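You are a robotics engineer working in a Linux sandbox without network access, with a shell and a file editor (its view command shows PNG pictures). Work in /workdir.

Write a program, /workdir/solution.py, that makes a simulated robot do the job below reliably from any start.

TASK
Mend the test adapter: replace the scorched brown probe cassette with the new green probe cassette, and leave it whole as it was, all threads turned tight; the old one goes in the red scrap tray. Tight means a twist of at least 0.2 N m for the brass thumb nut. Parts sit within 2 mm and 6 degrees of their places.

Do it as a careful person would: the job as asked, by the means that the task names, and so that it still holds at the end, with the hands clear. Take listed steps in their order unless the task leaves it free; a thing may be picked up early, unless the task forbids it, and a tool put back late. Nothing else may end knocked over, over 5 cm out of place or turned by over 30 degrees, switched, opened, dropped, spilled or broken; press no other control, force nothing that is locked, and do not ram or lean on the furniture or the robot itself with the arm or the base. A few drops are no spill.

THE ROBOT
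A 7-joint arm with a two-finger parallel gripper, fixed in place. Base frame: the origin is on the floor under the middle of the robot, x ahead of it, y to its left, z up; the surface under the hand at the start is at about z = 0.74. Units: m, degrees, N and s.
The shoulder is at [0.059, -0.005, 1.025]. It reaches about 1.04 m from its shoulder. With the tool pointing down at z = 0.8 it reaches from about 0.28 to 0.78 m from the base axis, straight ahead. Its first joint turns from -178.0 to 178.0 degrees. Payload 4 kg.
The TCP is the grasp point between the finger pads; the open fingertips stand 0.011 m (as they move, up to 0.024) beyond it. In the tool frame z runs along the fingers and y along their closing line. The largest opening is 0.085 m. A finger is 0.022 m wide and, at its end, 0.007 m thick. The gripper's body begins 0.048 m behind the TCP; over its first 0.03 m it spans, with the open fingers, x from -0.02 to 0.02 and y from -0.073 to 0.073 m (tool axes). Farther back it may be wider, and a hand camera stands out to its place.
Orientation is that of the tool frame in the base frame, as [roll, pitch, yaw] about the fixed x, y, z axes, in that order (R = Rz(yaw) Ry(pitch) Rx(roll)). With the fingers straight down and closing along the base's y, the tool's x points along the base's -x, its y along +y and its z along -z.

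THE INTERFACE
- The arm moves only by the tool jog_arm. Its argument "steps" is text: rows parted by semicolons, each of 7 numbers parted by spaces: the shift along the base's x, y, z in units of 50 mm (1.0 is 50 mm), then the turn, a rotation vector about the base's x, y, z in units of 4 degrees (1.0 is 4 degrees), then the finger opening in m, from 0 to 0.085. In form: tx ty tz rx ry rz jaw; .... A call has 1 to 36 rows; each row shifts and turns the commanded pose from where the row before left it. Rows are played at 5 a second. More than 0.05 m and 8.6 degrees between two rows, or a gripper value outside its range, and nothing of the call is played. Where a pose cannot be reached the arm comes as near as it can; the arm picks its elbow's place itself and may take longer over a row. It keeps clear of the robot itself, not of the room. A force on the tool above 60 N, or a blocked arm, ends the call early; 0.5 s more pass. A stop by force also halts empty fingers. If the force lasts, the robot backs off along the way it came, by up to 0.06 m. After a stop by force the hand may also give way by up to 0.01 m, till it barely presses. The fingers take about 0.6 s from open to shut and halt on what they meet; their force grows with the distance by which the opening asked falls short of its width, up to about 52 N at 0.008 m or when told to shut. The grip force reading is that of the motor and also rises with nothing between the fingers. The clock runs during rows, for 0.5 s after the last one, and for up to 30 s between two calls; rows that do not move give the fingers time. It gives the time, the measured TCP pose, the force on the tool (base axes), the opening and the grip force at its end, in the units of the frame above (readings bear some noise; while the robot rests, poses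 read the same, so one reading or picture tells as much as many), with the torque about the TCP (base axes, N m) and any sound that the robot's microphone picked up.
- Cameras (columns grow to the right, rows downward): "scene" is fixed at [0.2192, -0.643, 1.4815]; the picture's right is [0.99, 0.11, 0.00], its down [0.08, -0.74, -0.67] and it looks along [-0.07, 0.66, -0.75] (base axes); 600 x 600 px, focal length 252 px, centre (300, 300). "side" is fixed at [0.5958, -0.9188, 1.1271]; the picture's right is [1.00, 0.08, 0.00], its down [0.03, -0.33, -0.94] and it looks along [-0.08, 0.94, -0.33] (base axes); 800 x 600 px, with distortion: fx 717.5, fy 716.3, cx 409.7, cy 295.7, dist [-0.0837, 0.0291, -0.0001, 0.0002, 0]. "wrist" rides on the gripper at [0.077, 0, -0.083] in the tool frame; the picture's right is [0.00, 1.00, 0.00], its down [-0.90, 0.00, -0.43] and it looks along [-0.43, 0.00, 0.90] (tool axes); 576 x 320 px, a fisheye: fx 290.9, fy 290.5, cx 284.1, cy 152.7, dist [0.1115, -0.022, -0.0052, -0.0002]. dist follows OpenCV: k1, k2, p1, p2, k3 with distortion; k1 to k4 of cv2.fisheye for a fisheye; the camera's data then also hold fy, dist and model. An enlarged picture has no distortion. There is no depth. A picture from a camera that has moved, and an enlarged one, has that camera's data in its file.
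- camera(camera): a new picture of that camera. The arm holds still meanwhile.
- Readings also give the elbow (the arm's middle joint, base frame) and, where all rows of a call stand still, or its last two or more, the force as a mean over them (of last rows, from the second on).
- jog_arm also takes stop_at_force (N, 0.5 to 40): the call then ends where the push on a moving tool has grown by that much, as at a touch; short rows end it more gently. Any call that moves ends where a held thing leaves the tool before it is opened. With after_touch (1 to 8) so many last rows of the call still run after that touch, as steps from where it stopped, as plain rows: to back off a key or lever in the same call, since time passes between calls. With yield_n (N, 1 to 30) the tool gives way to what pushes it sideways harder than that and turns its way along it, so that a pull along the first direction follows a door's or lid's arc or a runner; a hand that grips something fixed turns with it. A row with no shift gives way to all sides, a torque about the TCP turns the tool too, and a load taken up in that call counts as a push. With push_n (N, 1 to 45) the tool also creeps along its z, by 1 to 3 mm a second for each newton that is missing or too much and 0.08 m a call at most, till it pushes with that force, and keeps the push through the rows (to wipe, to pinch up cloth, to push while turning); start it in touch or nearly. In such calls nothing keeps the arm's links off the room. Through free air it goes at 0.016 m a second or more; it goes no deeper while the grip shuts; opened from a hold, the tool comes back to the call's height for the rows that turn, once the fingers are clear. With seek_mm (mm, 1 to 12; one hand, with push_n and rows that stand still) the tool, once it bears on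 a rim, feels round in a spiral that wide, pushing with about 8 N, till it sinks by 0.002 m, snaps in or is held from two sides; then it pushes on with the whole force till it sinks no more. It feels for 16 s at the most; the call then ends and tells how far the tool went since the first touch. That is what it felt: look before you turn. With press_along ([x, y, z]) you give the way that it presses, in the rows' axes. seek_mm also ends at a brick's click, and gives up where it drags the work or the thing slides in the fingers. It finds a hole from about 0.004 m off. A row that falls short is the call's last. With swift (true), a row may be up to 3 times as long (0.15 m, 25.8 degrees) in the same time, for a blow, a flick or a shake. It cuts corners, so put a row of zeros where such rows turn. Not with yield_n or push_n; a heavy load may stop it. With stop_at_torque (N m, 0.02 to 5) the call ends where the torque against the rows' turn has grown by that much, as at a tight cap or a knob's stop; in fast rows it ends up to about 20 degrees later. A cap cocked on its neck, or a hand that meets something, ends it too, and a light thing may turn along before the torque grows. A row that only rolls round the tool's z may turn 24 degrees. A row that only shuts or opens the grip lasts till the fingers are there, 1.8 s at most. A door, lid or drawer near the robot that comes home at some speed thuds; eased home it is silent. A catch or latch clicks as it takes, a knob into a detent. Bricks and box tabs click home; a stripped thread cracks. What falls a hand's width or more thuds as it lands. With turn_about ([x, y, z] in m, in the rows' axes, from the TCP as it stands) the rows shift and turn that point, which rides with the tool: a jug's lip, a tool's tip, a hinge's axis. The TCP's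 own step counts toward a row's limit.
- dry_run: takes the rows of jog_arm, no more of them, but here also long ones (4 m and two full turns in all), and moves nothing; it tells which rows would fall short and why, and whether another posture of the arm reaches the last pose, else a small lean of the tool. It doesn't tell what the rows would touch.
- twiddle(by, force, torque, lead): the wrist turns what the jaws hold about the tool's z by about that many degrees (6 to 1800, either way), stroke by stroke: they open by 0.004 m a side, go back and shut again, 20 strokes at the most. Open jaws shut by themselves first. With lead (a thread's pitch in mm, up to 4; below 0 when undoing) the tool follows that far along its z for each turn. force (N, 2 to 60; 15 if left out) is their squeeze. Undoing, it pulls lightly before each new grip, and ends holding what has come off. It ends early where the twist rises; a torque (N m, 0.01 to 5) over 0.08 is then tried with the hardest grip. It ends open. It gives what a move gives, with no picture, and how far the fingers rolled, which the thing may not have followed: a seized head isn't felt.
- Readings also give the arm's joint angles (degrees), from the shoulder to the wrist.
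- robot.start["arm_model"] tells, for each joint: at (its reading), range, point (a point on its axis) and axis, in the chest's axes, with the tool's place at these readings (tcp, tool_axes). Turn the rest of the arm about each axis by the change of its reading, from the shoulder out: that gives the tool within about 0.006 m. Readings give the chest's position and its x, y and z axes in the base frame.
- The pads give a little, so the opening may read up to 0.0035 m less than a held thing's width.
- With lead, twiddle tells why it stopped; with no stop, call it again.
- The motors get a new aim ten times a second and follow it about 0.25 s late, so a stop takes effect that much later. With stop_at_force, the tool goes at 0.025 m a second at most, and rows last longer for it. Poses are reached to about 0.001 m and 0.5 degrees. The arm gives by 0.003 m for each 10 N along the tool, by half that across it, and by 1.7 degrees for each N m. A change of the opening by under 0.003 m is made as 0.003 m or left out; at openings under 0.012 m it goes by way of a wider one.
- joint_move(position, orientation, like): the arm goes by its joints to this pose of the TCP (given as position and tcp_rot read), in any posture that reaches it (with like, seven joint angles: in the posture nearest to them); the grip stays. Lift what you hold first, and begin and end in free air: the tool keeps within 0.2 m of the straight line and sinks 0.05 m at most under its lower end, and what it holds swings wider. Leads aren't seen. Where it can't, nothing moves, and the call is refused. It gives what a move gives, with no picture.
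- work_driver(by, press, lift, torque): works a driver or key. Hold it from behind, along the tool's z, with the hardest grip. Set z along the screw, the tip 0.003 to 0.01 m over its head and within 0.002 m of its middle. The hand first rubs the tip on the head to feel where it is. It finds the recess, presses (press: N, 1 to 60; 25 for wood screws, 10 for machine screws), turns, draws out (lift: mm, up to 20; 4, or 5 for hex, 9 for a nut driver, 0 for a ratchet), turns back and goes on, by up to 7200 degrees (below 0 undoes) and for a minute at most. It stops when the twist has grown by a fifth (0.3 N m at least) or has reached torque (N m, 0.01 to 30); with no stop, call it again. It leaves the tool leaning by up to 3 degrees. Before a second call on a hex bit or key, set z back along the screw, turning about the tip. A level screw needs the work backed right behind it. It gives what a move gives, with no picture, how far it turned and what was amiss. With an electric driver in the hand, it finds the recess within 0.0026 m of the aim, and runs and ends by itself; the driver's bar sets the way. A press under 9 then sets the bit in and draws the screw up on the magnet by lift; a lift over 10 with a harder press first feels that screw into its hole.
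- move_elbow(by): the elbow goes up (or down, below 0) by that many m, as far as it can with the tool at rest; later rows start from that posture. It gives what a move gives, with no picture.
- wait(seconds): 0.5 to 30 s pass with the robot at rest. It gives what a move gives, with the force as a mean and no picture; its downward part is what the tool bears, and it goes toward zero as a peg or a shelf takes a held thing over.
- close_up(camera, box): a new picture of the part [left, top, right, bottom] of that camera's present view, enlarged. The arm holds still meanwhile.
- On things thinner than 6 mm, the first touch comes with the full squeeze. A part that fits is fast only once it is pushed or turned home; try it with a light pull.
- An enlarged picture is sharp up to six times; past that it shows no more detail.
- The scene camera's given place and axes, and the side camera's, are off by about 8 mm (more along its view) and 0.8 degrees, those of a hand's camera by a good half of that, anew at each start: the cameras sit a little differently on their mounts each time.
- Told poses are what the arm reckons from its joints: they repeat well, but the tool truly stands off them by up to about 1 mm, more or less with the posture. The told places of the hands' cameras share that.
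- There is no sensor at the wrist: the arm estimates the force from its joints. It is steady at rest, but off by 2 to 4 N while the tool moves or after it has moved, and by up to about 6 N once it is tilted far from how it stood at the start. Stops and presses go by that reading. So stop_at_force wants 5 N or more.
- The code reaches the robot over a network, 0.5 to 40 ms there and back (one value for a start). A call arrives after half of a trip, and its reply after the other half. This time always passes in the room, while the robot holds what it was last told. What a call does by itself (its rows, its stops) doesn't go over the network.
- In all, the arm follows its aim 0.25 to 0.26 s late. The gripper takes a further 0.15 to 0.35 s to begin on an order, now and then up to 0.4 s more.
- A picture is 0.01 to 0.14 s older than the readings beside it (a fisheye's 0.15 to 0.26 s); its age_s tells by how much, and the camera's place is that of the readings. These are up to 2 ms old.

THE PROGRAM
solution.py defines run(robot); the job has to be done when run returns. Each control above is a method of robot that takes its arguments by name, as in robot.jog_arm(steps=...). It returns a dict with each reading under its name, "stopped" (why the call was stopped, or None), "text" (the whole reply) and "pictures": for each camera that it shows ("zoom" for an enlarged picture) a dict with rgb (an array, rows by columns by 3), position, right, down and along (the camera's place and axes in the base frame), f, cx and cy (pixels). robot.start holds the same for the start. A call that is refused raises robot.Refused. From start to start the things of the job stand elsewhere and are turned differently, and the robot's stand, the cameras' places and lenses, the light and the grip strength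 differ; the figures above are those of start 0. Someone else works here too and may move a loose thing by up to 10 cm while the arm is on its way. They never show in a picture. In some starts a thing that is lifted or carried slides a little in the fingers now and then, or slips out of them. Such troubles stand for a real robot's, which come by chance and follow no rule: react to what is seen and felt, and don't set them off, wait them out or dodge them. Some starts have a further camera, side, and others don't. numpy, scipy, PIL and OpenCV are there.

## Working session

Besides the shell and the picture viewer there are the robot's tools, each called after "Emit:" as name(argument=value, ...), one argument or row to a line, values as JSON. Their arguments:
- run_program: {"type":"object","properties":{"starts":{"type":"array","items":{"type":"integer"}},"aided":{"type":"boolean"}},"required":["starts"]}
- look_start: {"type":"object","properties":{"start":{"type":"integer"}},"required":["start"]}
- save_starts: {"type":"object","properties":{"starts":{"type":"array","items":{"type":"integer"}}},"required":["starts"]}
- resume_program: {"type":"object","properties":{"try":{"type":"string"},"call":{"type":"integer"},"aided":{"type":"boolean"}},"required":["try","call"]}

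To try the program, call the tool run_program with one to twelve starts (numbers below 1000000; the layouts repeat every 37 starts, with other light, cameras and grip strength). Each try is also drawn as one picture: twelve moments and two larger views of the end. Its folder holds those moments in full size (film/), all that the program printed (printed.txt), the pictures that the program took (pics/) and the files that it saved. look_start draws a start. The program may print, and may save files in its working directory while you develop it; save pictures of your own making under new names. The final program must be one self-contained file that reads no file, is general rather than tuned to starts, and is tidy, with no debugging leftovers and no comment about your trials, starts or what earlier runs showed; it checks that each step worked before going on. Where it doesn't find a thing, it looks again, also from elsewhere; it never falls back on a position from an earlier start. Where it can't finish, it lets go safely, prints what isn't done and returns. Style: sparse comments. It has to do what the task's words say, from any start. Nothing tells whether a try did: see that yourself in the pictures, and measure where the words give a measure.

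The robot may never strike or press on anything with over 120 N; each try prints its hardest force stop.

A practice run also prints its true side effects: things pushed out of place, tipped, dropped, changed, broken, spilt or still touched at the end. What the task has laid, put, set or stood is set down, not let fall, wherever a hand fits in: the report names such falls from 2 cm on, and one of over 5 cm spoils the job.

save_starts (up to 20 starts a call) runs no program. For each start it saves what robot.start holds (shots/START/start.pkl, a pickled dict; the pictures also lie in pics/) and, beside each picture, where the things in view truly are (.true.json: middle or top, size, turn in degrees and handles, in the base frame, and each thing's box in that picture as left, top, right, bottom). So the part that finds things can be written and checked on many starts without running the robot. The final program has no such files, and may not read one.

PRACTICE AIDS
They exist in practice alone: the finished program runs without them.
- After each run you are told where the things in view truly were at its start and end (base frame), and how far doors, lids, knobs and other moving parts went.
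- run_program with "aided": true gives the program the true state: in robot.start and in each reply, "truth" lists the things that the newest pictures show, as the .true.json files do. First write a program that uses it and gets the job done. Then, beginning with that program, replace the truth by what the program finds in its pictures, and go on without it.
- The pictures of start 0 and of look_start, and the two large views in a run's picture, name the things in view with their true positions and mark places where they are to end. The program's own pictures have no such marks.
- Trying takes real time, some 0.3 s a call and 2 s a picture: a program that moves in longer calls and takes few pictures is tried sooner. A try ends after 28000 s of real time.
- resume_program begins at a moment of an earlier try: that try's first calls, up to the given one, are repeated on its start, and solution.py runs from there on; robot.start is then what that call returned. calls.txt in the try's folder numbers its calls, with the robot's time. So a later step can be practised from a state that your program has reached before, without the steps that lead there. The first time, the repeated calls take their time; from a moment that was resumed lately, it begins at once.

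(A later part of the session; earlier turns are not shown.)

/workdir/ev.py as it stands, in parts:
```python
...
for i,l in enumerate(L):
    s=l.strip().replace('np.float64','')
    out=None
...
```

Emit:
run_program(
  starts=[29,30,34,35,7,4,12,23,36,24],
  aided=true,
)

```text
start 29: the program ran to its end; ended at 2752 s after 1414 calls; force stops 0; side effects: none; picture: runs/020_start29/film.png
truly, at the start (base frame, m): grey test adapter middle [0.464, 0.434, 0.778], turned -53.0 degrees; green probe cassette middle [0.466, 0.65, 0.755], turned -48.0 degrees; blue clamping frame middle [0.465, 0.435, 0.799], turned -53.0 degrees; brass thumb nut middle [0.425, 0.488, 0.812], turned -53.0 degrees; brass thumb nut middle [0.504, 0.382, 0.812], turned -53.0 degrees; scorched brown probe cassette middle [0.465, 0.435, 0.789], turned -53.0 degrees; red scrap tray top [0.647, 0.308, 0.744], turned -45.0 degrees; red scrap tray middle [0.647, 0.308, 0.755], turned -45.0 degrees
truly, at the end (base frame, m): grey test adapter middle [0.464, 0.434, 0.778], turned -53.0 degrees; green probe cassette middle [0.466, 0.65, 0.755], turned -48.0 degrees; blue clamping frame middle [0.465, 0.435, 0.799], turned -53.0 degrees; brass thumb nut middle [0.637, 0.319, 0.754], turned 15.0 degrees; brass thumb nut middle [0.504, 0.382, 0.812], turned -53.0 degrees; scorched brown probe cassette middle [0.465, 0.435, 0.789], turned -53.0 degrees; red scrap tray top [0.646, 0.309, 0.744], turned -46.0 degrees; red scrap tray middle [0.646, 0.309, 0.755], turned -46.0 degrees
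Trouble: let fall on purpose.
Trouble: the thumb nut is not to be seen.
Trouble: the thumb nut is not to be seen.
Trouble: the thumb nut is not to be seen.
Trouble: the thumb nut is not to be seen.
Trouble: the thumb nut is not to be seen.
Trouble: the thumb nut is not to be seen.
Trouble: the thumb nut is not to be seen.
Trouble: the thumb nut is not to be seen.
Trouble: the thumb nut is not to be seen.
Trouble: the thumb nut is not to be seen.
Trouble: the thumb nut is not to be seen.
Trouble: the thumb nut is not to be seen.
Not done: find the thumb nut; take off the first nut; take off the second nut; take off the frame; put the brown cassette in the tray; put the green cassette in place; put on the first nut; tighten the first nut; tighten the second nut; check the work.
real 897 s, 336 views

start 30: the program ran to its end; ended at 1531 s after 467 calls; force stops 0; side effects: none; picture: runs/020_start30/film.png
truly, at the start (base frame, m): grey test adapter middle [0.426, -0.058, 0.778], turned -100.0 degrees; green probe cassette middle [0.602, 0.079, 0.755], turned 124.0 degrees; blue clamping frame middle [0.427, -0.058, 0.799], turned -100.0 degrees; brass thumb nut middle [0.438, 0.007, 0.812], turned -100.0 degrees; brass thumb nut middle [0.415, -0.123, 0.812], turned -100.0 degrees; scorched brown probe cassette middle [0.427, -0.058, 0.789], turned -100.0 degrees; red scrap tray top [0.575, -0.24, 0.744], turned -90.0 degrees; red scrap tray middle [0.575, -0.24, 0.755], turned -90.0 degrees
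truly, at the end (base frame, m): grey test adapter middle [0.426, -0.058, 0.778], turned -100.0 degrees; green probe cassette middle [0.427, -0.059, 0.789], turned 80.0 degrees; blue clamping frame middle [0.426, -0.059, 0.799], turned 80.0 degrees; brass thumb nut middle [0.438, 0.006, 0.812], turned 122.0 degrees; brass thumb nut middle [0.415, -0.124, 0.812], turned 141.0 degrees; scorched brown probe cassette middle [0.575, -0.241, 0.759], turned -90.0 degrees; red scrap tray top [0.575, -0.24, 0.744], turned -90.0 degrees; leaflet middle [0.778, -0.018, 0.873], turned -90.0 degrees; red scrap tray middle [0.575, -0.24, 0.755], turned -90.0 degrees
Trouble: let fall on purpose.
Trouble: no way to reach it.
Trouble: the scrap tray is not where it should be.
Done.
real 604 s, 90 views

start 34: the program ran to its end; ended at 1715 s after 562 calls; force stops 0; side effects: none; picture: runs/020_start34/film.png
truly, at the start (base frame, m): grey test adapter middle [0.454, 0.5, 0.778], turned -40.0 degrees; green probe cassette middle [0.314, 0.729, 0.755], turned 19.0 degrees; blue clamping frame middle [0.454, 0.5, 0.799], turned -40.0 degrees; brass thumb nut middle [0.404, 0.542, 0.812], turned -40.0 degrees; brass thumb nut middle [0.505, 0.458, 0.812], turned -40.0 degrees; scorched brown probe cassette middle [0.454, 0.5, 0.789], turned -40.0 degrees; red scrap tray top [0.612, 0.272, 0.744], turned -45.0 degrees; red scrap tray middle [0.612, 0.272, 0.755], turned -45.0 degrees
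truly, at the end (base frame, m): grey test adapter middle [0.454, 0.5, 0.778], turned -40.0 degrees; green probe cassette middle [0.454, 0.501, 0.789], turned -40.0 degrees; blue clamping frame middle [0.455, 0.5, 0.799], turned -40.0 degrees; brass thumb nut middle [0.404, 0.543, 0.812], turned -179.0 degrees; brass thumb nut middle [0.505, 0.458, 0.812], turned -159.0 degrees; scorched brown probe cassette middle [0.612, 0.273, 0.759], turned -45.0 degrees; red scrap tray top [0.612, 0.272, 0.744], turned -45.0 degrees; red scrap tray middle [0.612, 0.272, 0.755], turned -45.0 degrees
Trouble: let fall on purpose.
Trouble: let fall on purpose.
Trouble: let fall on purpose.
Trouble: let fall on purpose.
Trouble: let fall on purpose.
Trouble: the thumb nut is not between the fingers.
Done.
real 733 s, 116 views

start 35: the program ran to its end; ended at 1909 s after 628 calls; force stops 0; side effects: none; picture: runs/020_start35/film.png
truly, at the start (base frame, m): grey test adapter middle [0.405, 0.331, 0.778], turned -48.0 degrees; green probe cassette middle [0.546, 0.478, 0.755], turned 131.0 degrees; blue clamping frame middle [0.406, 0.332, 0.799], turned -48.0 degrees; brass thumb nut middle [0.361, 0.381, 0.812], turned -48.0 degrees; brass thumb nut middle [0.45, 0.283, 0.812], turned -48.0 degrees; scorched brown probe cassette middle [0.406, 0.332, 0.789], turned -48.0 degrees; red scrap tray top [0.647, 0.237, 0.744], turned -45.0 degrees
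truly, at the end (base frame, m): grey test adapter middle [0.405, 0.331, 0.778], turned -48.0 degrees; green probe cassette middle [0.406, 0.332, 0.789], turned 132.0 degrees; blue clamping frame middle [0.406, 0.332, 0.799], turned -47.0 degrees; brass thumb nut middle [0.361, 0.381, 0.812], turned -69.0 degrees; brass thumb nut middle [0.45, 0.283, 0.812], turned 163.0 degrees; scorched brown probe cassette middle [0.648, 0.238, 0.759], turned -45.0 degrees; red scrap tray top [0.647, 0.237, 0.744], turned -45.0 degrees; red scrap tray middle [0.647, 0.237, 0.755], turned -45.0 degrees
Trouble: let fall on purpose.
Trouble: let fall on purpose.
Trouble: stopped in row 8: the held thing left the tool; the commanded pose is now the measured one.
Trouble: let fall on purpose.
Trouble: let fall on purpose.
Trouble: no way to reach it.
Trouble: no way to reach it.
Trouble: no way to reach it.
Trouble: no way to reach it.
Done.
real 827 s, 129 views

start 7: the program ran to its end; ended at 1865 s after 616 calls; force stops 0; side effects: none; picture: runs/020_start7/film.png
truly, at the start (base frame, m): grey test adapter middle [0.135, 0.687, 0.778], turned -8.0 degrees; green probe cassette middle [0.251, 0.456, 0.755], turned 123.0 degrees; blue clamping frame middle [0.135, 0.688, 0.799], turned -8.0 degrees; brass thumb nut middle [0.069, 0.698, 0.812], turned -8.0 degrees; brass thumb nut middle [0.2, 0.678, 0.812], turned -8.0 degrees; scorched brown probe cassette middle [0.135, 0.688, 0.789], turned -8.0 degrees; red scrap tray top [0.39, 0.575, 0.744], turned 0.0 degrees
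truly, at the end (base frame, m): grey test adapter middle [0.135, 0.687, 0.778], turned -9.0 degrees; green probe cassette middle [0.135, 0.688, 0.789], turned -9.0 degrees; blue clamping frame middle [0.134, 0.688, 0.799], turned 171.0 degrees; brass thumb nut middle [0.069, 0.698, 0.812], turned 51.0 degrees; brass thumb nut middle [0.2, 0.678, 0.812], turned 148.0 degrees; scorched brown probe cassette middle [0.392, 0.575, 0.759], turned -1.0 degrees; red scrap tray top [0.391, 0.575, 0.744], turned -1.0 degrees; red scrap tray middle [0.391, 0.575, 0.755], turned -1.0 degrees
Trouble: let fall on purpose.
Trouble: let fall on purpose.
Trouble: let fall on purpose.
Trouble: let fall on purpose.
Trouble: stopped in row 8: the held thing left the tool; the commanded pose is now the measured one.
Trouble: the thumb nut is not where it should be.
Trouble: let fall on purpose.
Trouble: let fall on purpose.
Done.
real 813 s, 138 views

start 4: the program ran to its end; ended at 1958 s after 691 calls; force stops 0; side effects: none; picture: runs/020_start4/film.png
truly, at the start (base frame, m): grey test adapter middle [0.681, -0.07, 0.778], turned -67.0 degrees; green probe cassette middle [0.7, 0.116, 0.755], turned 30.0 degrees; blue clamping frame middle [0.682, -0.07, 0.799], turned -67.0 degrees; brass thumb nut middle [0.656, -0.009, 0.812], turned -67.0 degrees; brass thumb nut middle [0.707, -0.131, 0.812], turned -67.0 degrees; scorched brown probe cassette middle [0.682, -0.07, 0.789], turned -67.0 degrees; red scrap tray top [0.575, -0.29, 0.744], turned -90.0 degrees; red scrap tray middle [0.575, -0.29, 0.755], turned -90.0 degrees
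truly, at the end (base frame, m): grey test adapter middle [0.681, -0.07, 0.778], turned -67.0 degrees; green probe cassette middle [0.681, -0.07, 0.789], turned -67.0 degrees; blue clamping frame middle [0.682, -0.07, 0.799], turned -67.0 degrees; brass thumb nut middle [0.656, -0.009, 0.812], turned -90.0 degrees; brass thumb nut middle [0.707, -0.131, 0.812], turned -10.0 degrees; scorched brown probe cassette middle [0.576, -0.29, 0.759], turned 90.0 degrees; red scrap tray top [0.576, -0.29, 0.744], turned -90.0 degrees; red scrap tray middle [0.576, -0.29, 0.755], turned -90.0 degrees
Trouble: let fall on purpose.
Trouble: let fall on purpose.
Trouble: let fall on purpose.
Trouble: let fall on purpose.
Trouble: let fall on purpose.
Trouble: the thumb nut is not between the fingers.
Trouble: let fall on purpose.
Trouble: let fall on purpose.
Done.
real 834 s, 145 views

start 12: the program ran to its end; ended at 779 s after 264 calls; force stops 0; side effects: none; picture: runs/020_start12/film.png
truly, at the start (base frame, m): grey test adapter middle [0.485, 0.289, 0.778], turned -16.0 degrees; green probe cassette middle [0.635, 0.423, 0.755], turned 145.0 degrees; blue clamping frame middle [0.485, 0.289, 0.799], turned -16.0 degrees; brass thumb nut middle [0.421, 0.307, 0.812], turned -16.0 degrees; brass thumb nut middle [0.549, 0.272, 0.812], turned -16.0 degrees; scorched brown probe cassette middle [0.485, 0.289, 0.789], turned -16.0 degrees; red scrap tray top [0.753, 0.202, 0.744], turned -45.0 degrees
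truly, at the end (base frame, m): grey test adapter middle [0.485, 0.289, 0.778], turned -15.0 degrees; green probe cassette middle [0.635, 0.423, 0.755], turned 145.0 degrees; blue clamping frame middle [0.485, 0.289, 0.799], turned -15.0 degrees; brass thumb nut middle [0.823, 0.191, 0.752], turned 96.0 degrees; brass thumb nut middle [0.548, 0.272, 0.812], turned -15.0 degrees; scorched brown probe cassette middle [0.485, 0.289, 0.789], turned -16.0 degrees; red scrap tray top [0.754, 0.205, 0.744], turned -45.0 degrees
Trouble: let fall on purpose.
Trouble: stopped in row 10: the arm was blocked (arm near the robot's body); the commanded pose is now the measured one.
Trouble: no way to reach it.
Trouble: no way to reach it.
Trouble: no way to reach it.
Trouble: no way to reach it.
Trouble: no way to reach it.
Trouble: no way to reach it.
Trouble: no way to reach it.
Trouble: no way to reach it.
Trouble: no way to reach it.
Trouble: no way to reach it.
Trouble: no way to reach it.
Not done: take off the first nut; take off the second nut; take off the frame; put the brown cassette in the tray; put the green cassette in place; put on the first nut; tighten the first nut; tighten the second nut; check the work.
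real 452 s, 58 views

start 23: the program ran to its end; ended at 3530 s after 1601 calls; force stops 0; side effects: adapter nut on the floor; picture: runs/020_start23/film.png
truly, at the start (base frame, m): grey test adapter middle [0.563, 0.33, 0.778], turned -10.0 degrees; green probe cassette middle [0.6, 0.622, 0.755], turned 19.0 degrees; blue clamping frame middle [0.563, 0.331, 0.799], turned -10.0 degrees; brass thumb nut middle [0.498, 0.342, 0.812], turned -10.0 degrees; brass thumb nut middle [0.628, 0.32, 0.812], turned -10.0 degrees; scorched brown probe cassette middle [0.563, 0.331, 0.789], turned -10.0 degrees; red scrap tray top [0.753, 0.202, 0.744], turned -45.0 degrees
truly, at the end (base frame, m): grey test adapter middle [0.563, 0.33, 0.778], turned -10.0 degrees; green probe cassette middle [0.563, 0.331, 0.789], turned -10.0 degrees; blue clamping frame middle [0.563, 0.331, 0.799], turned -9.0 degrees; brass thumb nut middle [0.498, 0.342, 0.812], turned -134.0 degrees; brass thumb nut middle [0.075, 0.897, 0.008], turned -107.0 degrees; scorched brown probe cassette middle [0.752, 0.201, 0.759], turned -45.0 degrees; red scrap tray top [0.753, 0.202, 0.744], turned -45.0 degrees
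Trouble: let fall on purpose.
Trouble: let fall on purpose.
Trouble: let fall on purpose.
Trouble: the green cassette is not where it should be.
Trouble: let fall on purpose.
Trouble: the fingers missed the thumb nut.
Trouble: stopped in row 7: the held thing left the tool; the commanded pose is now the measured one.
Trouble: stopped in row 8: the held thing left the tool; the commanded pose is now the measured one.
Trouble: let fall on purpose.
Trouble: the thumb nut is not to be seen.
Trouble: the thumb nut is not to be seen.
Trouble: the thumb nut is not to be seen.
Trouble: the thumb nut is not to be seen.
Trouble: the thumb nut is not to be seen.
Trouble: the thumb nut is not to be seen.
Trouble: the thumb nut is not to be seen.
Not done: find the thumb nut; put on the second nut; tighten the second nut; check the work.
real 1352 s, 336 views

start 36: the program ran to its end; ended at 1235 s after 461 calls; force stops 0; side effects: none; picture: runs/020_start36/film.png
truly, at the start (base frame, m): grey test adapter middle [0.499, 0.455, 0.778], turned 5.0 degrees; green probe cassette middle [0.582, 0.634, 0.755], turned -59.0 degrees; blue clamping frame middle [0.499, 0.455, 0.799], turned 5.0 degrees; brass thumb nut middle [0.433, 0.45, 0.812], turned 5.0 degrees; brass thumb nut middle [0.564, 0.461, 0.812], turned 5.0 degrees; scorched brown probe cassette middle [0.499, 0.455, 0.789], turned 5.0 degrees; red scrap tray top [0.682, 0.343, 0.744], turned -45.0 degrees; red scrap tray middle [0.682, 0.343, 0.755], turned -45.0 degrees
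truly, at the end (base frame, m): grey test adapter middle [0.499, 0.455, 0.778], turned 5.0 degrees; green probe cassette middle [0.499, 0.456, 0.789], turned -175.0 degrees; blue clamping frame middle [0.498, 0.456, 0.799], turned 5.0 degrees; brass thumb nut middle [0.311, 0.419, 0.748], turned 43.0 degrees; brass thumb nut middle [0.637, 0.333, 0.754], turned -110.0 degrees; scorched brown probe cassette middle [0.681, 0.343, 0.759], turned -45.0 degrees; red scrap tray top [0.681, 0.342, 0.744], turned -45.0 degrees; red scrap tray middle [0.681, 0.342, 0.755], turned -45.0 degrees
Trouble: the arm falls short.
Trouble: the thumb nut does not show in the fingers.
Trouble: the thumb nut does not show in the fingers.
Trouble: let fall on purpose.
Trouble: let fall on purpose.
Trouble: the green cassette is not where it should be.
Trouble: no way to reach it.
Trouble: no way to reach it.
Trouble: no way to reach it.
Trouble: no way to reach it.
Trouble: no way to reach it.
Trouble: no way to reach it.
Trouble: no way to reach it.
Trouble: no way to reach it.
Trouble: no way to reach it.
Trouble: no way to reach it.
Trouble: no way to reach it.
Trouble: no way to reach it.
Not done: put on the first nut; tighten the first nut; put on the second nut; tighten the second nut; check the work.
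real 526 s, 90 views

start 24: the program ran to its end; ended at 1857 s after 597 calls; force stops 0; side effects: none; picture: runs/020_start24/film.png
truly, at the start (base frame, m): grey test adapter middle [0.552, 0.445, 0.778], turned 10.0 degrees; green probe cassette middle [0.439, 0.567, 0.755], turned 59.0 degrees; blue clamping frame middle [0.552, 0.446, 0.799], turned 10.0 degrees; brass thumb nut middle [0.487, 0.434, 0.812], turned 10.0 degrees; brass thumb nut middle [0.617, 0.458, 0.812], turned 10.0 degrees; scorched brown probe cassette middle [0.552, 0.446, 0.789], turned 10.0 degrees; red scrap tray top [0.788, 0.308, 0.744], turned -45.0 degrees
truly, at the end (base frame, m): grey test adapter middle [0.548, 0.442, 0.778], turned 10.0 degrees; green probe cassette middle [0.548, 0.442, 0.789], turned 10.0 degrees; blue clamping frame middle [0.549, 0.443, 0.799], turned 11.0 degrees; brass thumb nut middle [0.483, 0.431, 0.812], turned -4.0 degrees; brass thumb nut middle [0.613, 0.455, 0.812], turned 21.0 degrees; scorched brown probe cassette middle [0.78, 0.32, 0.759], turned -45.0 degrees; red scrap tray top [0.788, 0.308, 0.744], turned -45.0 degrees
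Trouble: let fall on purpose.
Trouble: let fall on purpose.
Trouble: let fall on purpose.
Trouble: let fall on purpose.
Trouble: let fall on purpose.
Trouble: no way to reach it.
Trouble: the thumb nut is not between the fingers.
Done.
real 767 s, 118 views
```

```bash
cd /workdir && n=$(grep -n "falls short" runs/020_start36/log.txt | head -1 | cut -d: -f1); sed -n $((n-14)),$((n+42))p runs/020_start36/log.txt | sed -e 's/np.float64//g' -e 's/^ *//' | grep -v "TRUTH" | cut -c1-190
```

```text
> lift nut1 <0.5645 0.4611 0.8154 y19.6 t0.2>
. jog_arm 12 8 t 310.1 [0.5652, 0.4612, 0.8703] [-180.0, -0.2, 49.7] F [0.5, 1.1, -0.7] w 0.0248 J3 -4.0 J7 6.2  
. close_up v10
fit [v10] brass n 105 score 0.97 <0.5649 0.4617 0.8429 y-130.3 t0.3> d [-0.5, 0.3, -0.5] (0.0s)
< feel v10 = 0.0007566 (0.0s)
< lift = True (1.6s)
. jog_arm 7 t 312.1 [0.614, 0.3437, 0.8625] [178.2, 11.6, 34.4] F [0.8, 0.5, 1.0] w 0.0248 J3 -0.6 J7 2.1  
. jog_arm 3 t 313.2 [0.6144, 0.3425, 0.8634] [178.3, 11.5, 34.4] F [0.6, 1.1, 0.0] w 0.0248 J3 -0.7 J7 2.2  
DROP nut1 <0.6143 0.3430 0.8632 y34.4 t-11.7> [-2.4015, 11.4648]
. jog_arm 5 t 314.3 [0.6224, 0.3471, 0.8626] [178.2, 11.3, 34.4] F [0.5, 0.3, 1.4] w 0.0853 J3 -0.3 J7 2.6  {'out of reach, approached as far as the arm can': 'row 3 (row 3: joint 4 at its e
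! take_off Trouble('the arm falls short')
> free_hand
. wait 0.5 t 315.4 [0.6224, 0.3471, 0.8626] [178.2, 11.4, 34.4] F [0.3, 0.3, 1.2] w 0.0853 J3 -0.1 J7 2.6  
> park nut1
< choose . . = [<0.5503 0.2695 0.7674 y28.9 t-0.1> <0.5500 0.2700 0.7400 y-151.1 t0.0>] (0.4s)
. jog_arm 12 t 319.1 [0.4428, 0.2363, 1.0497] [178.3, 11.3, 34.4] F [0.1, 0.8, -0.5] w 0.0853 J3 -2.6 J7 0.7  
. joint_move [0.3477 0.306 1.05] [180 0 46.77] [46.77 15 0 90 0 75] t 320.6 [0.3473, 0.3056, 1.0501] [179.8, 0.0, 46.7] F [1.9, 0.4, -0.1] w 0.0853 J3 -1.5 J7 -0.5  
. jog_arm 12 t 323.5 [0.5505, 0.2697, 0.8615] [-179.9, 0.3, 29.0] F [0.9, 1.0, 1.2] w 0.0853 J3 3.8 J7 2.7  
. jog_arm 3 t 324.7 [0.5508, 0.2698, 0.8627] [-179.9, 0.3, 29.0] F [0.9, 0.9, 1.1] w 0.0853 J3 3.8 J7 2.7  
. camera v11
fit [v11] brass n 105 score -0.44 <0.5372 0.2629 0.8431 y-151.0 t25.2> d [-13.2, -7.3, 7.9] (2.0s)
! feel Trouble('the thumb nut does not show in the fingers')
! park Trouble('the thumb nut does not show in the fingers')
! free_hand Trouble('the thumb nut does not show in the fingers')
> free_hand
. wait 0.5 t 327.4 [0.5508, 0.2698, 0.8626] [-179.9, 0.3, 29.0] F [1.0, 0.9, 1.1] w 0.0853 J3 3.8 J7 2.7  
> park nut1
< choose . . = [<0.5500 0.2694 0.7674 y-1.1 t-0.1> <0.5500 0.2700 0.7400 y178.9 t0.0>] (0.4s)
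. jog_arm 6 t 329.5 [0.5501, 0.2698, 0.863] [-179.7, 0.2, -1.0] F [0.9, -0.1, 1.0] w 0.0853 J3 12.7 J7 -21.9  
. camera v12
fit [v12] brass n 105 score -0.50 <0.5501 0.2705 0.8356 y179.0 t0.3> d [0.0, 0.0, 0.0] (4.3s)
! feel Trouble('the thumb nut does not show in the fingers')
! park Trouble('the thumb nut does not show in the fingers')
! free_hand Trouble('the thumb nut does not show in the fingers')
> let_go
. jog_arm 36 8 t 339.0 [0.55, 0.2694, 0.7547] [-179.7, 0.3, -1.0] F [0.7, 1.2, 1.2] w 0.0853 J3 10.7 J7 -20.4  
. jog_arm 7 8 t 340.5 [0.5504, 0.2698, 0.7507] [-179.9, 0.0, -1.0] F [2.1, 1.8, 2.7] w 0.0853 J3 10.8 J7 -20.7 stopped in row 5: TOUCH 
. jog_arm 6 8 t 341.7 [0.5503, 0.2698, 0.7507] [-179.9, 0.1, -1.0] F [1.9, 1.1, 2.5] w 0.0853 J3 10.8 J7 -20.8 stopped in row 3: TOUCH 
. jog_arm 3 t 342.8 [0.5504, 0.2698, 0.7507] [-179.9, 0.0, -1.0] F [2.1, 1.2, 2.2] w 0.0853 J3 10.8 J7 -20.7  
. jog_arm 8 12 t 344.9 [0.5502, 0.2697, 0.7754] [-179.8, 0.0, -1.0] F [0.1, 0.0, 0.7] w 0.0853 J3 11.1 J7 -21.1  
. jog_arm 19 12 t 349.2 [0.5504, 0.2694, 0.8593] [-179.8, 0.0, -1.0] F [0.7, 0.5, -1.3] w 0.0853 J3 12.0 J7 -22.4  
> search nut1
< choose . = [<0.5505 0.2704 0.9600 y-21.1 t0.0>] (0.1s)
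. jog_arm 6 t 351.0 [0.5504, 0.2706, 0.9598] [-179.7, -0.1, -20.8] F [0.6, 0.8, 0.7] w 0.0853 J3 17.8 J7 -41.6  
. camera v13
< choose . = [<0.5505 0.2704 0.9600 y78.9 t0.0>] (0.1s)
. jog_arm 15 t 354.7 [0.5505, 0.2701, 0.9598] [-180.0, -0.1, 78.8] F [1.0, 1.9, 1.7] w 0.0853 J3 -5.0 J7 47.9  
. camera v14
< sightings nut1 [v13 v14] [0.5505, 0.2704, 0.76] 0.25 = [<0.6465 0.3364 0.7400 y0.0 t0.0>] (1.3s)
> recognise nut1 <0.6465 0.3364 0.7400 y0.0 t0.0>
< choose . = [<0.6465 0.3364 0.8594 y-25.2 t0.0>] (0.1s)
. jog_arm 16 t 359.0 [0.6463, 0.3369, 0.8585] [-179.9, 0.0, -25.2] F [-0.2, 0.0, 0.9] w 0.0853 J3 16.8 J7 -48.9  
```

```bash
cd /workdir && python3 ev.py 36 150 | cut -c1-170 | grep -v "> release\|> park" | uniq -f1 | head -30; echo; python3 ev.py 12 | cut -c1-170 | head -14; echo; python3 ev.py 29 | cut -c1-170 | head -9;  n=$(grep -n "near the robot" runs/020_start12/log.txt | head -1 | cut -d: -f1); sed -n $((n-6)),$((n+1))p runs/020_start12/log.txt | sed -e 's/np.float64//g' -e 's/^ *//' | grep -v "TRUTH" | cut -c1-190
```

```text
168 rec nut1 False [v15 v16] brass score 0.53 <0.6407 0.3340 0.7516 y0.0 t-0.5> TRUTH [([0.433, 0.45, 0.812], 5.0, 0), ([0.645, 0.335, 0.754], -100.0, 45)]
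197 ! choose NoWay('no way to reach it')
198 rec nut1 False [v15 v16] brass score 0.53 <0.6407 0.3340 0.7516 y0.0 t-0.5> TRUTH [([0.433, 0.45, 0.812], 5.0, 0), ([0.645, 0.335, 0.754], -100.0, 45)]
234 ! choose NoWay('no way to reach it')
235 rec nut1 False [v15 v16] brass score 0.53 <0.6407 0.3340 0.7516 y0.0 t-0.5> TRUTH [([0.433, 0.45, 0.812], 5.0, 0), ([0.645, 0.335, 0.754], -100.0, 45)]
237 ! choose NoWay('no way to reach it')
238 rec nut1 False [v15 v16] brass score 0.53 <0.6407 0.3340 0.7516 y0.0 t-0.5> TRUTH [([0.433, 0.45, 0.812], 5.0, 0), ([0.645, 0.335, 0.754], -100.0, 45)]
252 rec nut1 True [v28 v29] brass score 0.56 <0.6406 0.3340 0.7521 y0.0 t-0.5> TRUTH [([0.433, 0.45, 0.812], 5.0, 0), ([0.645, 0.335, 0.754], -100.0, 45)]
253 > take_off nut2
349 > take_off frame
403 > scrap
440 DROP old <
467 rec old True [v49 v50] brown score 0.94 <0.4305 0.3464 0.7405 y177.4 t0.4> TRUTH [([0.43, 0.346, 0.755], -3.0, 0)]
468 > scrap
538 > put_on new
565 ! choose NoWay('no way to reach it')
599 > put_on new
632 DROP new <
658 rec new True [v67 v68] green score 0.94 <0.3239 0.3226 0.7646 y122.0 t89.7> TRUTH [([0.337, 0.33, 0.764], 122.0, 90)]
659 > put_on new
662 ! choose NoWay('no way to reach it')
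716 ! release Trouble('the green cassette is not where it should be')  | [v73] green score 0.37 <0.4860 0.2837 0.7571 y-147.3 t45.5> d [-10.3, 7.7, 0.1]
742 rec new True [v76 v77] green score 0.96 <0.4966 0.2748 0.7404 y32.5 t0.5> TRUTH [([0.497, 0.274, 0.755], 32.0, 0)]
743 > put_on new
807 > put_on frame
868 > put_on nut1
871 ! choose NoWay('no way to reach it')
874 > dislodge nut1
875 ! choose NoWay('no way to reach it')
882 > put_on nut1

44 > take_off nut1
114 DROP nut1 
138 rec nut1 False [v10] brass score 0.96 <0.4224 0.3078 0.8423 y64.2 t0.2> TRUTH [([0.823, 0.191, 0.752], 96.0, 180), ([0.548, 0.272, 0.812], -15.0, 0)]
147 rec nut1 False [v10] brass score 0.96 <0.4224 0.3078 0.8423 y64.2 t0.2> TRUTH [([0.823, 0.191, 0.752], 96.0, 180), ([0.548, 0.272, 0.812], -15.0, 0)]
158 rec nut1 False [v10] brass score 0.96 <0.4224 0.3078 0.8423 y64.2 t0.2> TRUTH [([0.823, 0.191, 0.752], 96.0, 180), ([0.548, 0.272, 0.812], -15.0, 0)]
181 rec nut1 False [v10] brass score 0.96 <0.4224 0.3078 0.8423 y64.2 t0.2> TRUTH [([0.823, 0.191, 0.752], 96.0, 180), ([0.548, 0.272, 0.812], -15.0, 0)]
195 rec nut1 False [v10] brass score 0.96 <0.4224 0.3078 0.8423 y64.2 t0.2> TRUTH [([0.823, 0.191, 0.752], 96.0, 180), ([0.548, 0.272, 0.812], -15.0, 0)]
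209 rec nut1 False [v10] brass score 0.96 <0.4224 0.3078 0.8423 y64.2 t0.2> TRUTH [([0.823, 0.191, 0.752], 96.0, 180), ([0.548, 0.272, 0.812], -15.0, 0)]
237 ! recognise Trouble("stopped in row 10: the arm was blocked (arm near the robot'
263 rec nut1 False [v10] brass score 0.96 <0.4224 0.3078 0.8423 y64.2 t0.2> TRUTH [([0.823, 0.191, 0.752], 96.0, 180), ([0.548, 0.272, 0.812], -15.0, 0)]
275 rec nut1 False [v10] brass score 0.96 <0.4224 0.3078 0.8423 y64.2 t0.2> TRUTH [([0.823, 0.191, 0.752], 96.0, 180), ([0.548, 0.272, 0.812], -15.0, 0)]
287 rec nut1 False [v10] brass score 0.96 <0.4224 0.3078 0.8423 y64.2 t0.2> TRUTH [([0.823, 0.191, 0.752], 96.0, 180), ([0.548, 0.272, 0.812], -15.0, 0)]
306 rec nut1 False [v10] brass score 0.96 <0.4224 0.3078 0.8423 y64.2 t0.2> TRUTH [([0.823, 0.191, 0.752], 96.0, 180), ([0.548, 0.272, 0.812], -15.0, 0)]
321 rec nut1 False [v10] brass score 0.96 <0.4224 0.3078 0.8423 y64.2 t0.2> TRUTH [([0.823, 0.191, 0.752], 96.0, 180), ([0.548, 0.272, 0.812], -15.0, 0)]

42 > take_off nut1
115 DROP nut1 
144 rec nut1 False [v12] brass score 0.94 <0.4227 0.4889 0.8383 y-128.6 t0.3> TRUTH [([0.637, 0.319, 0.754], 15.0, 45), ([0.504, 0.382, 0.812], -53.0, 0)]
156 rec nut1 False [v12] brass score 0.94 <0.4227 0.4889 0.8383 y-128.6 t0.3> TRUTH [([0.637, 0.319, 0.754], 15.0, 45), ([0.504, 0.382, 0.812], -53.0, 0)]
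170 rec nut1 False [v12] brass score 0.94 <0.4227 0.4889 0.8383 y-128.6 t0.3> TRUTH [([0.637, 0.319, 0.754], 15.0, 45), ([0.504, 0.382, 0.812], -53.0, 0)]
197 rec nut1 False [v12] brass score 0.94 <0.4227 0.4889 0.8383 y-128.6 t0.3> TRUTH [([0.637, 0.319, 0.754], 15.0, 45), ([0.504, 0.382, 0.812], -53.0, 0)]
213 rec nut1 False [v12] brass score 0.94 <0.4227 0.4889 0.8383 y-128.6 t0.3> TRUTH [([0.637, 0.319, 0.754], 15.0, 45), ([0.504, 0.382, 0.812], -53.0, 0)]
227 rec nut1 False [v12] brass score 0.94 <0.4227 0.4889 0.8383 y-128.6 t0.3> TRUTH [([0.637, 0.319, 0.754], 15.0, 45), ([0.504, 0.382, 0.812], -53.0, 0)]
262 rec nut1 False [v12] brass score 0.94 <0.4227 0.4889 0.8383 y-128.6 t0.3> TRUTH [([0.637, 0.319, 0.754], 15.0, 45), ([0.504, 0.382, 0.812], -53.0, 0)]
. jog_arm 3 t 439.0 [0.4675, -0.1003, 1.07] [179.9, -24.8, -13.9] F [2.2, -1.5, 1.6] w 0.0851 J3 21.3 J7 -1.3  
. jog_arm 29 t 445.4 [0.0767, 0.4406, 0.8705] [-150.5, -19.1, 27.7] F [1.6, -0.4, -0.4] w 0.0851 J3 -1.2 J7 -52.9  
. jog_arm 11 t 448.1 [0.0874, 0.6976, 0.8703] [-150.5, -19.1, 27.7] F [1.7, -0.5, -0.4] w 0.0851 J3 1.6 J7 -51.1  
. close_up v32
< choose . = [<0.0879 0.6978 0.8705 y147.9 t-35.0>] (0.1s)
. jog_arm 11 t 450.9 [0.0767, 0.4412, 0.871] [-150.4, -19.2, 27.7] F [1.2, 0.1, 0.6] w 0.0851 J3 -0.9 J7 -53.3  
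. jog_arm 16 t 453.4 [0.0767, 0.441, 0.8704] [171.8, -33.8, 101.9] F [1.4, -1.0, -0.8] w 0.0851 J3 11.7 J7 -5.9 stopped in row 10: the arm was blocked (arm near the robot's body) {'stops so 
! recognise Trouble("stopped in row 10: the arm was blocked (arm near the robot's body); the commanded pose is now the measured one")
```

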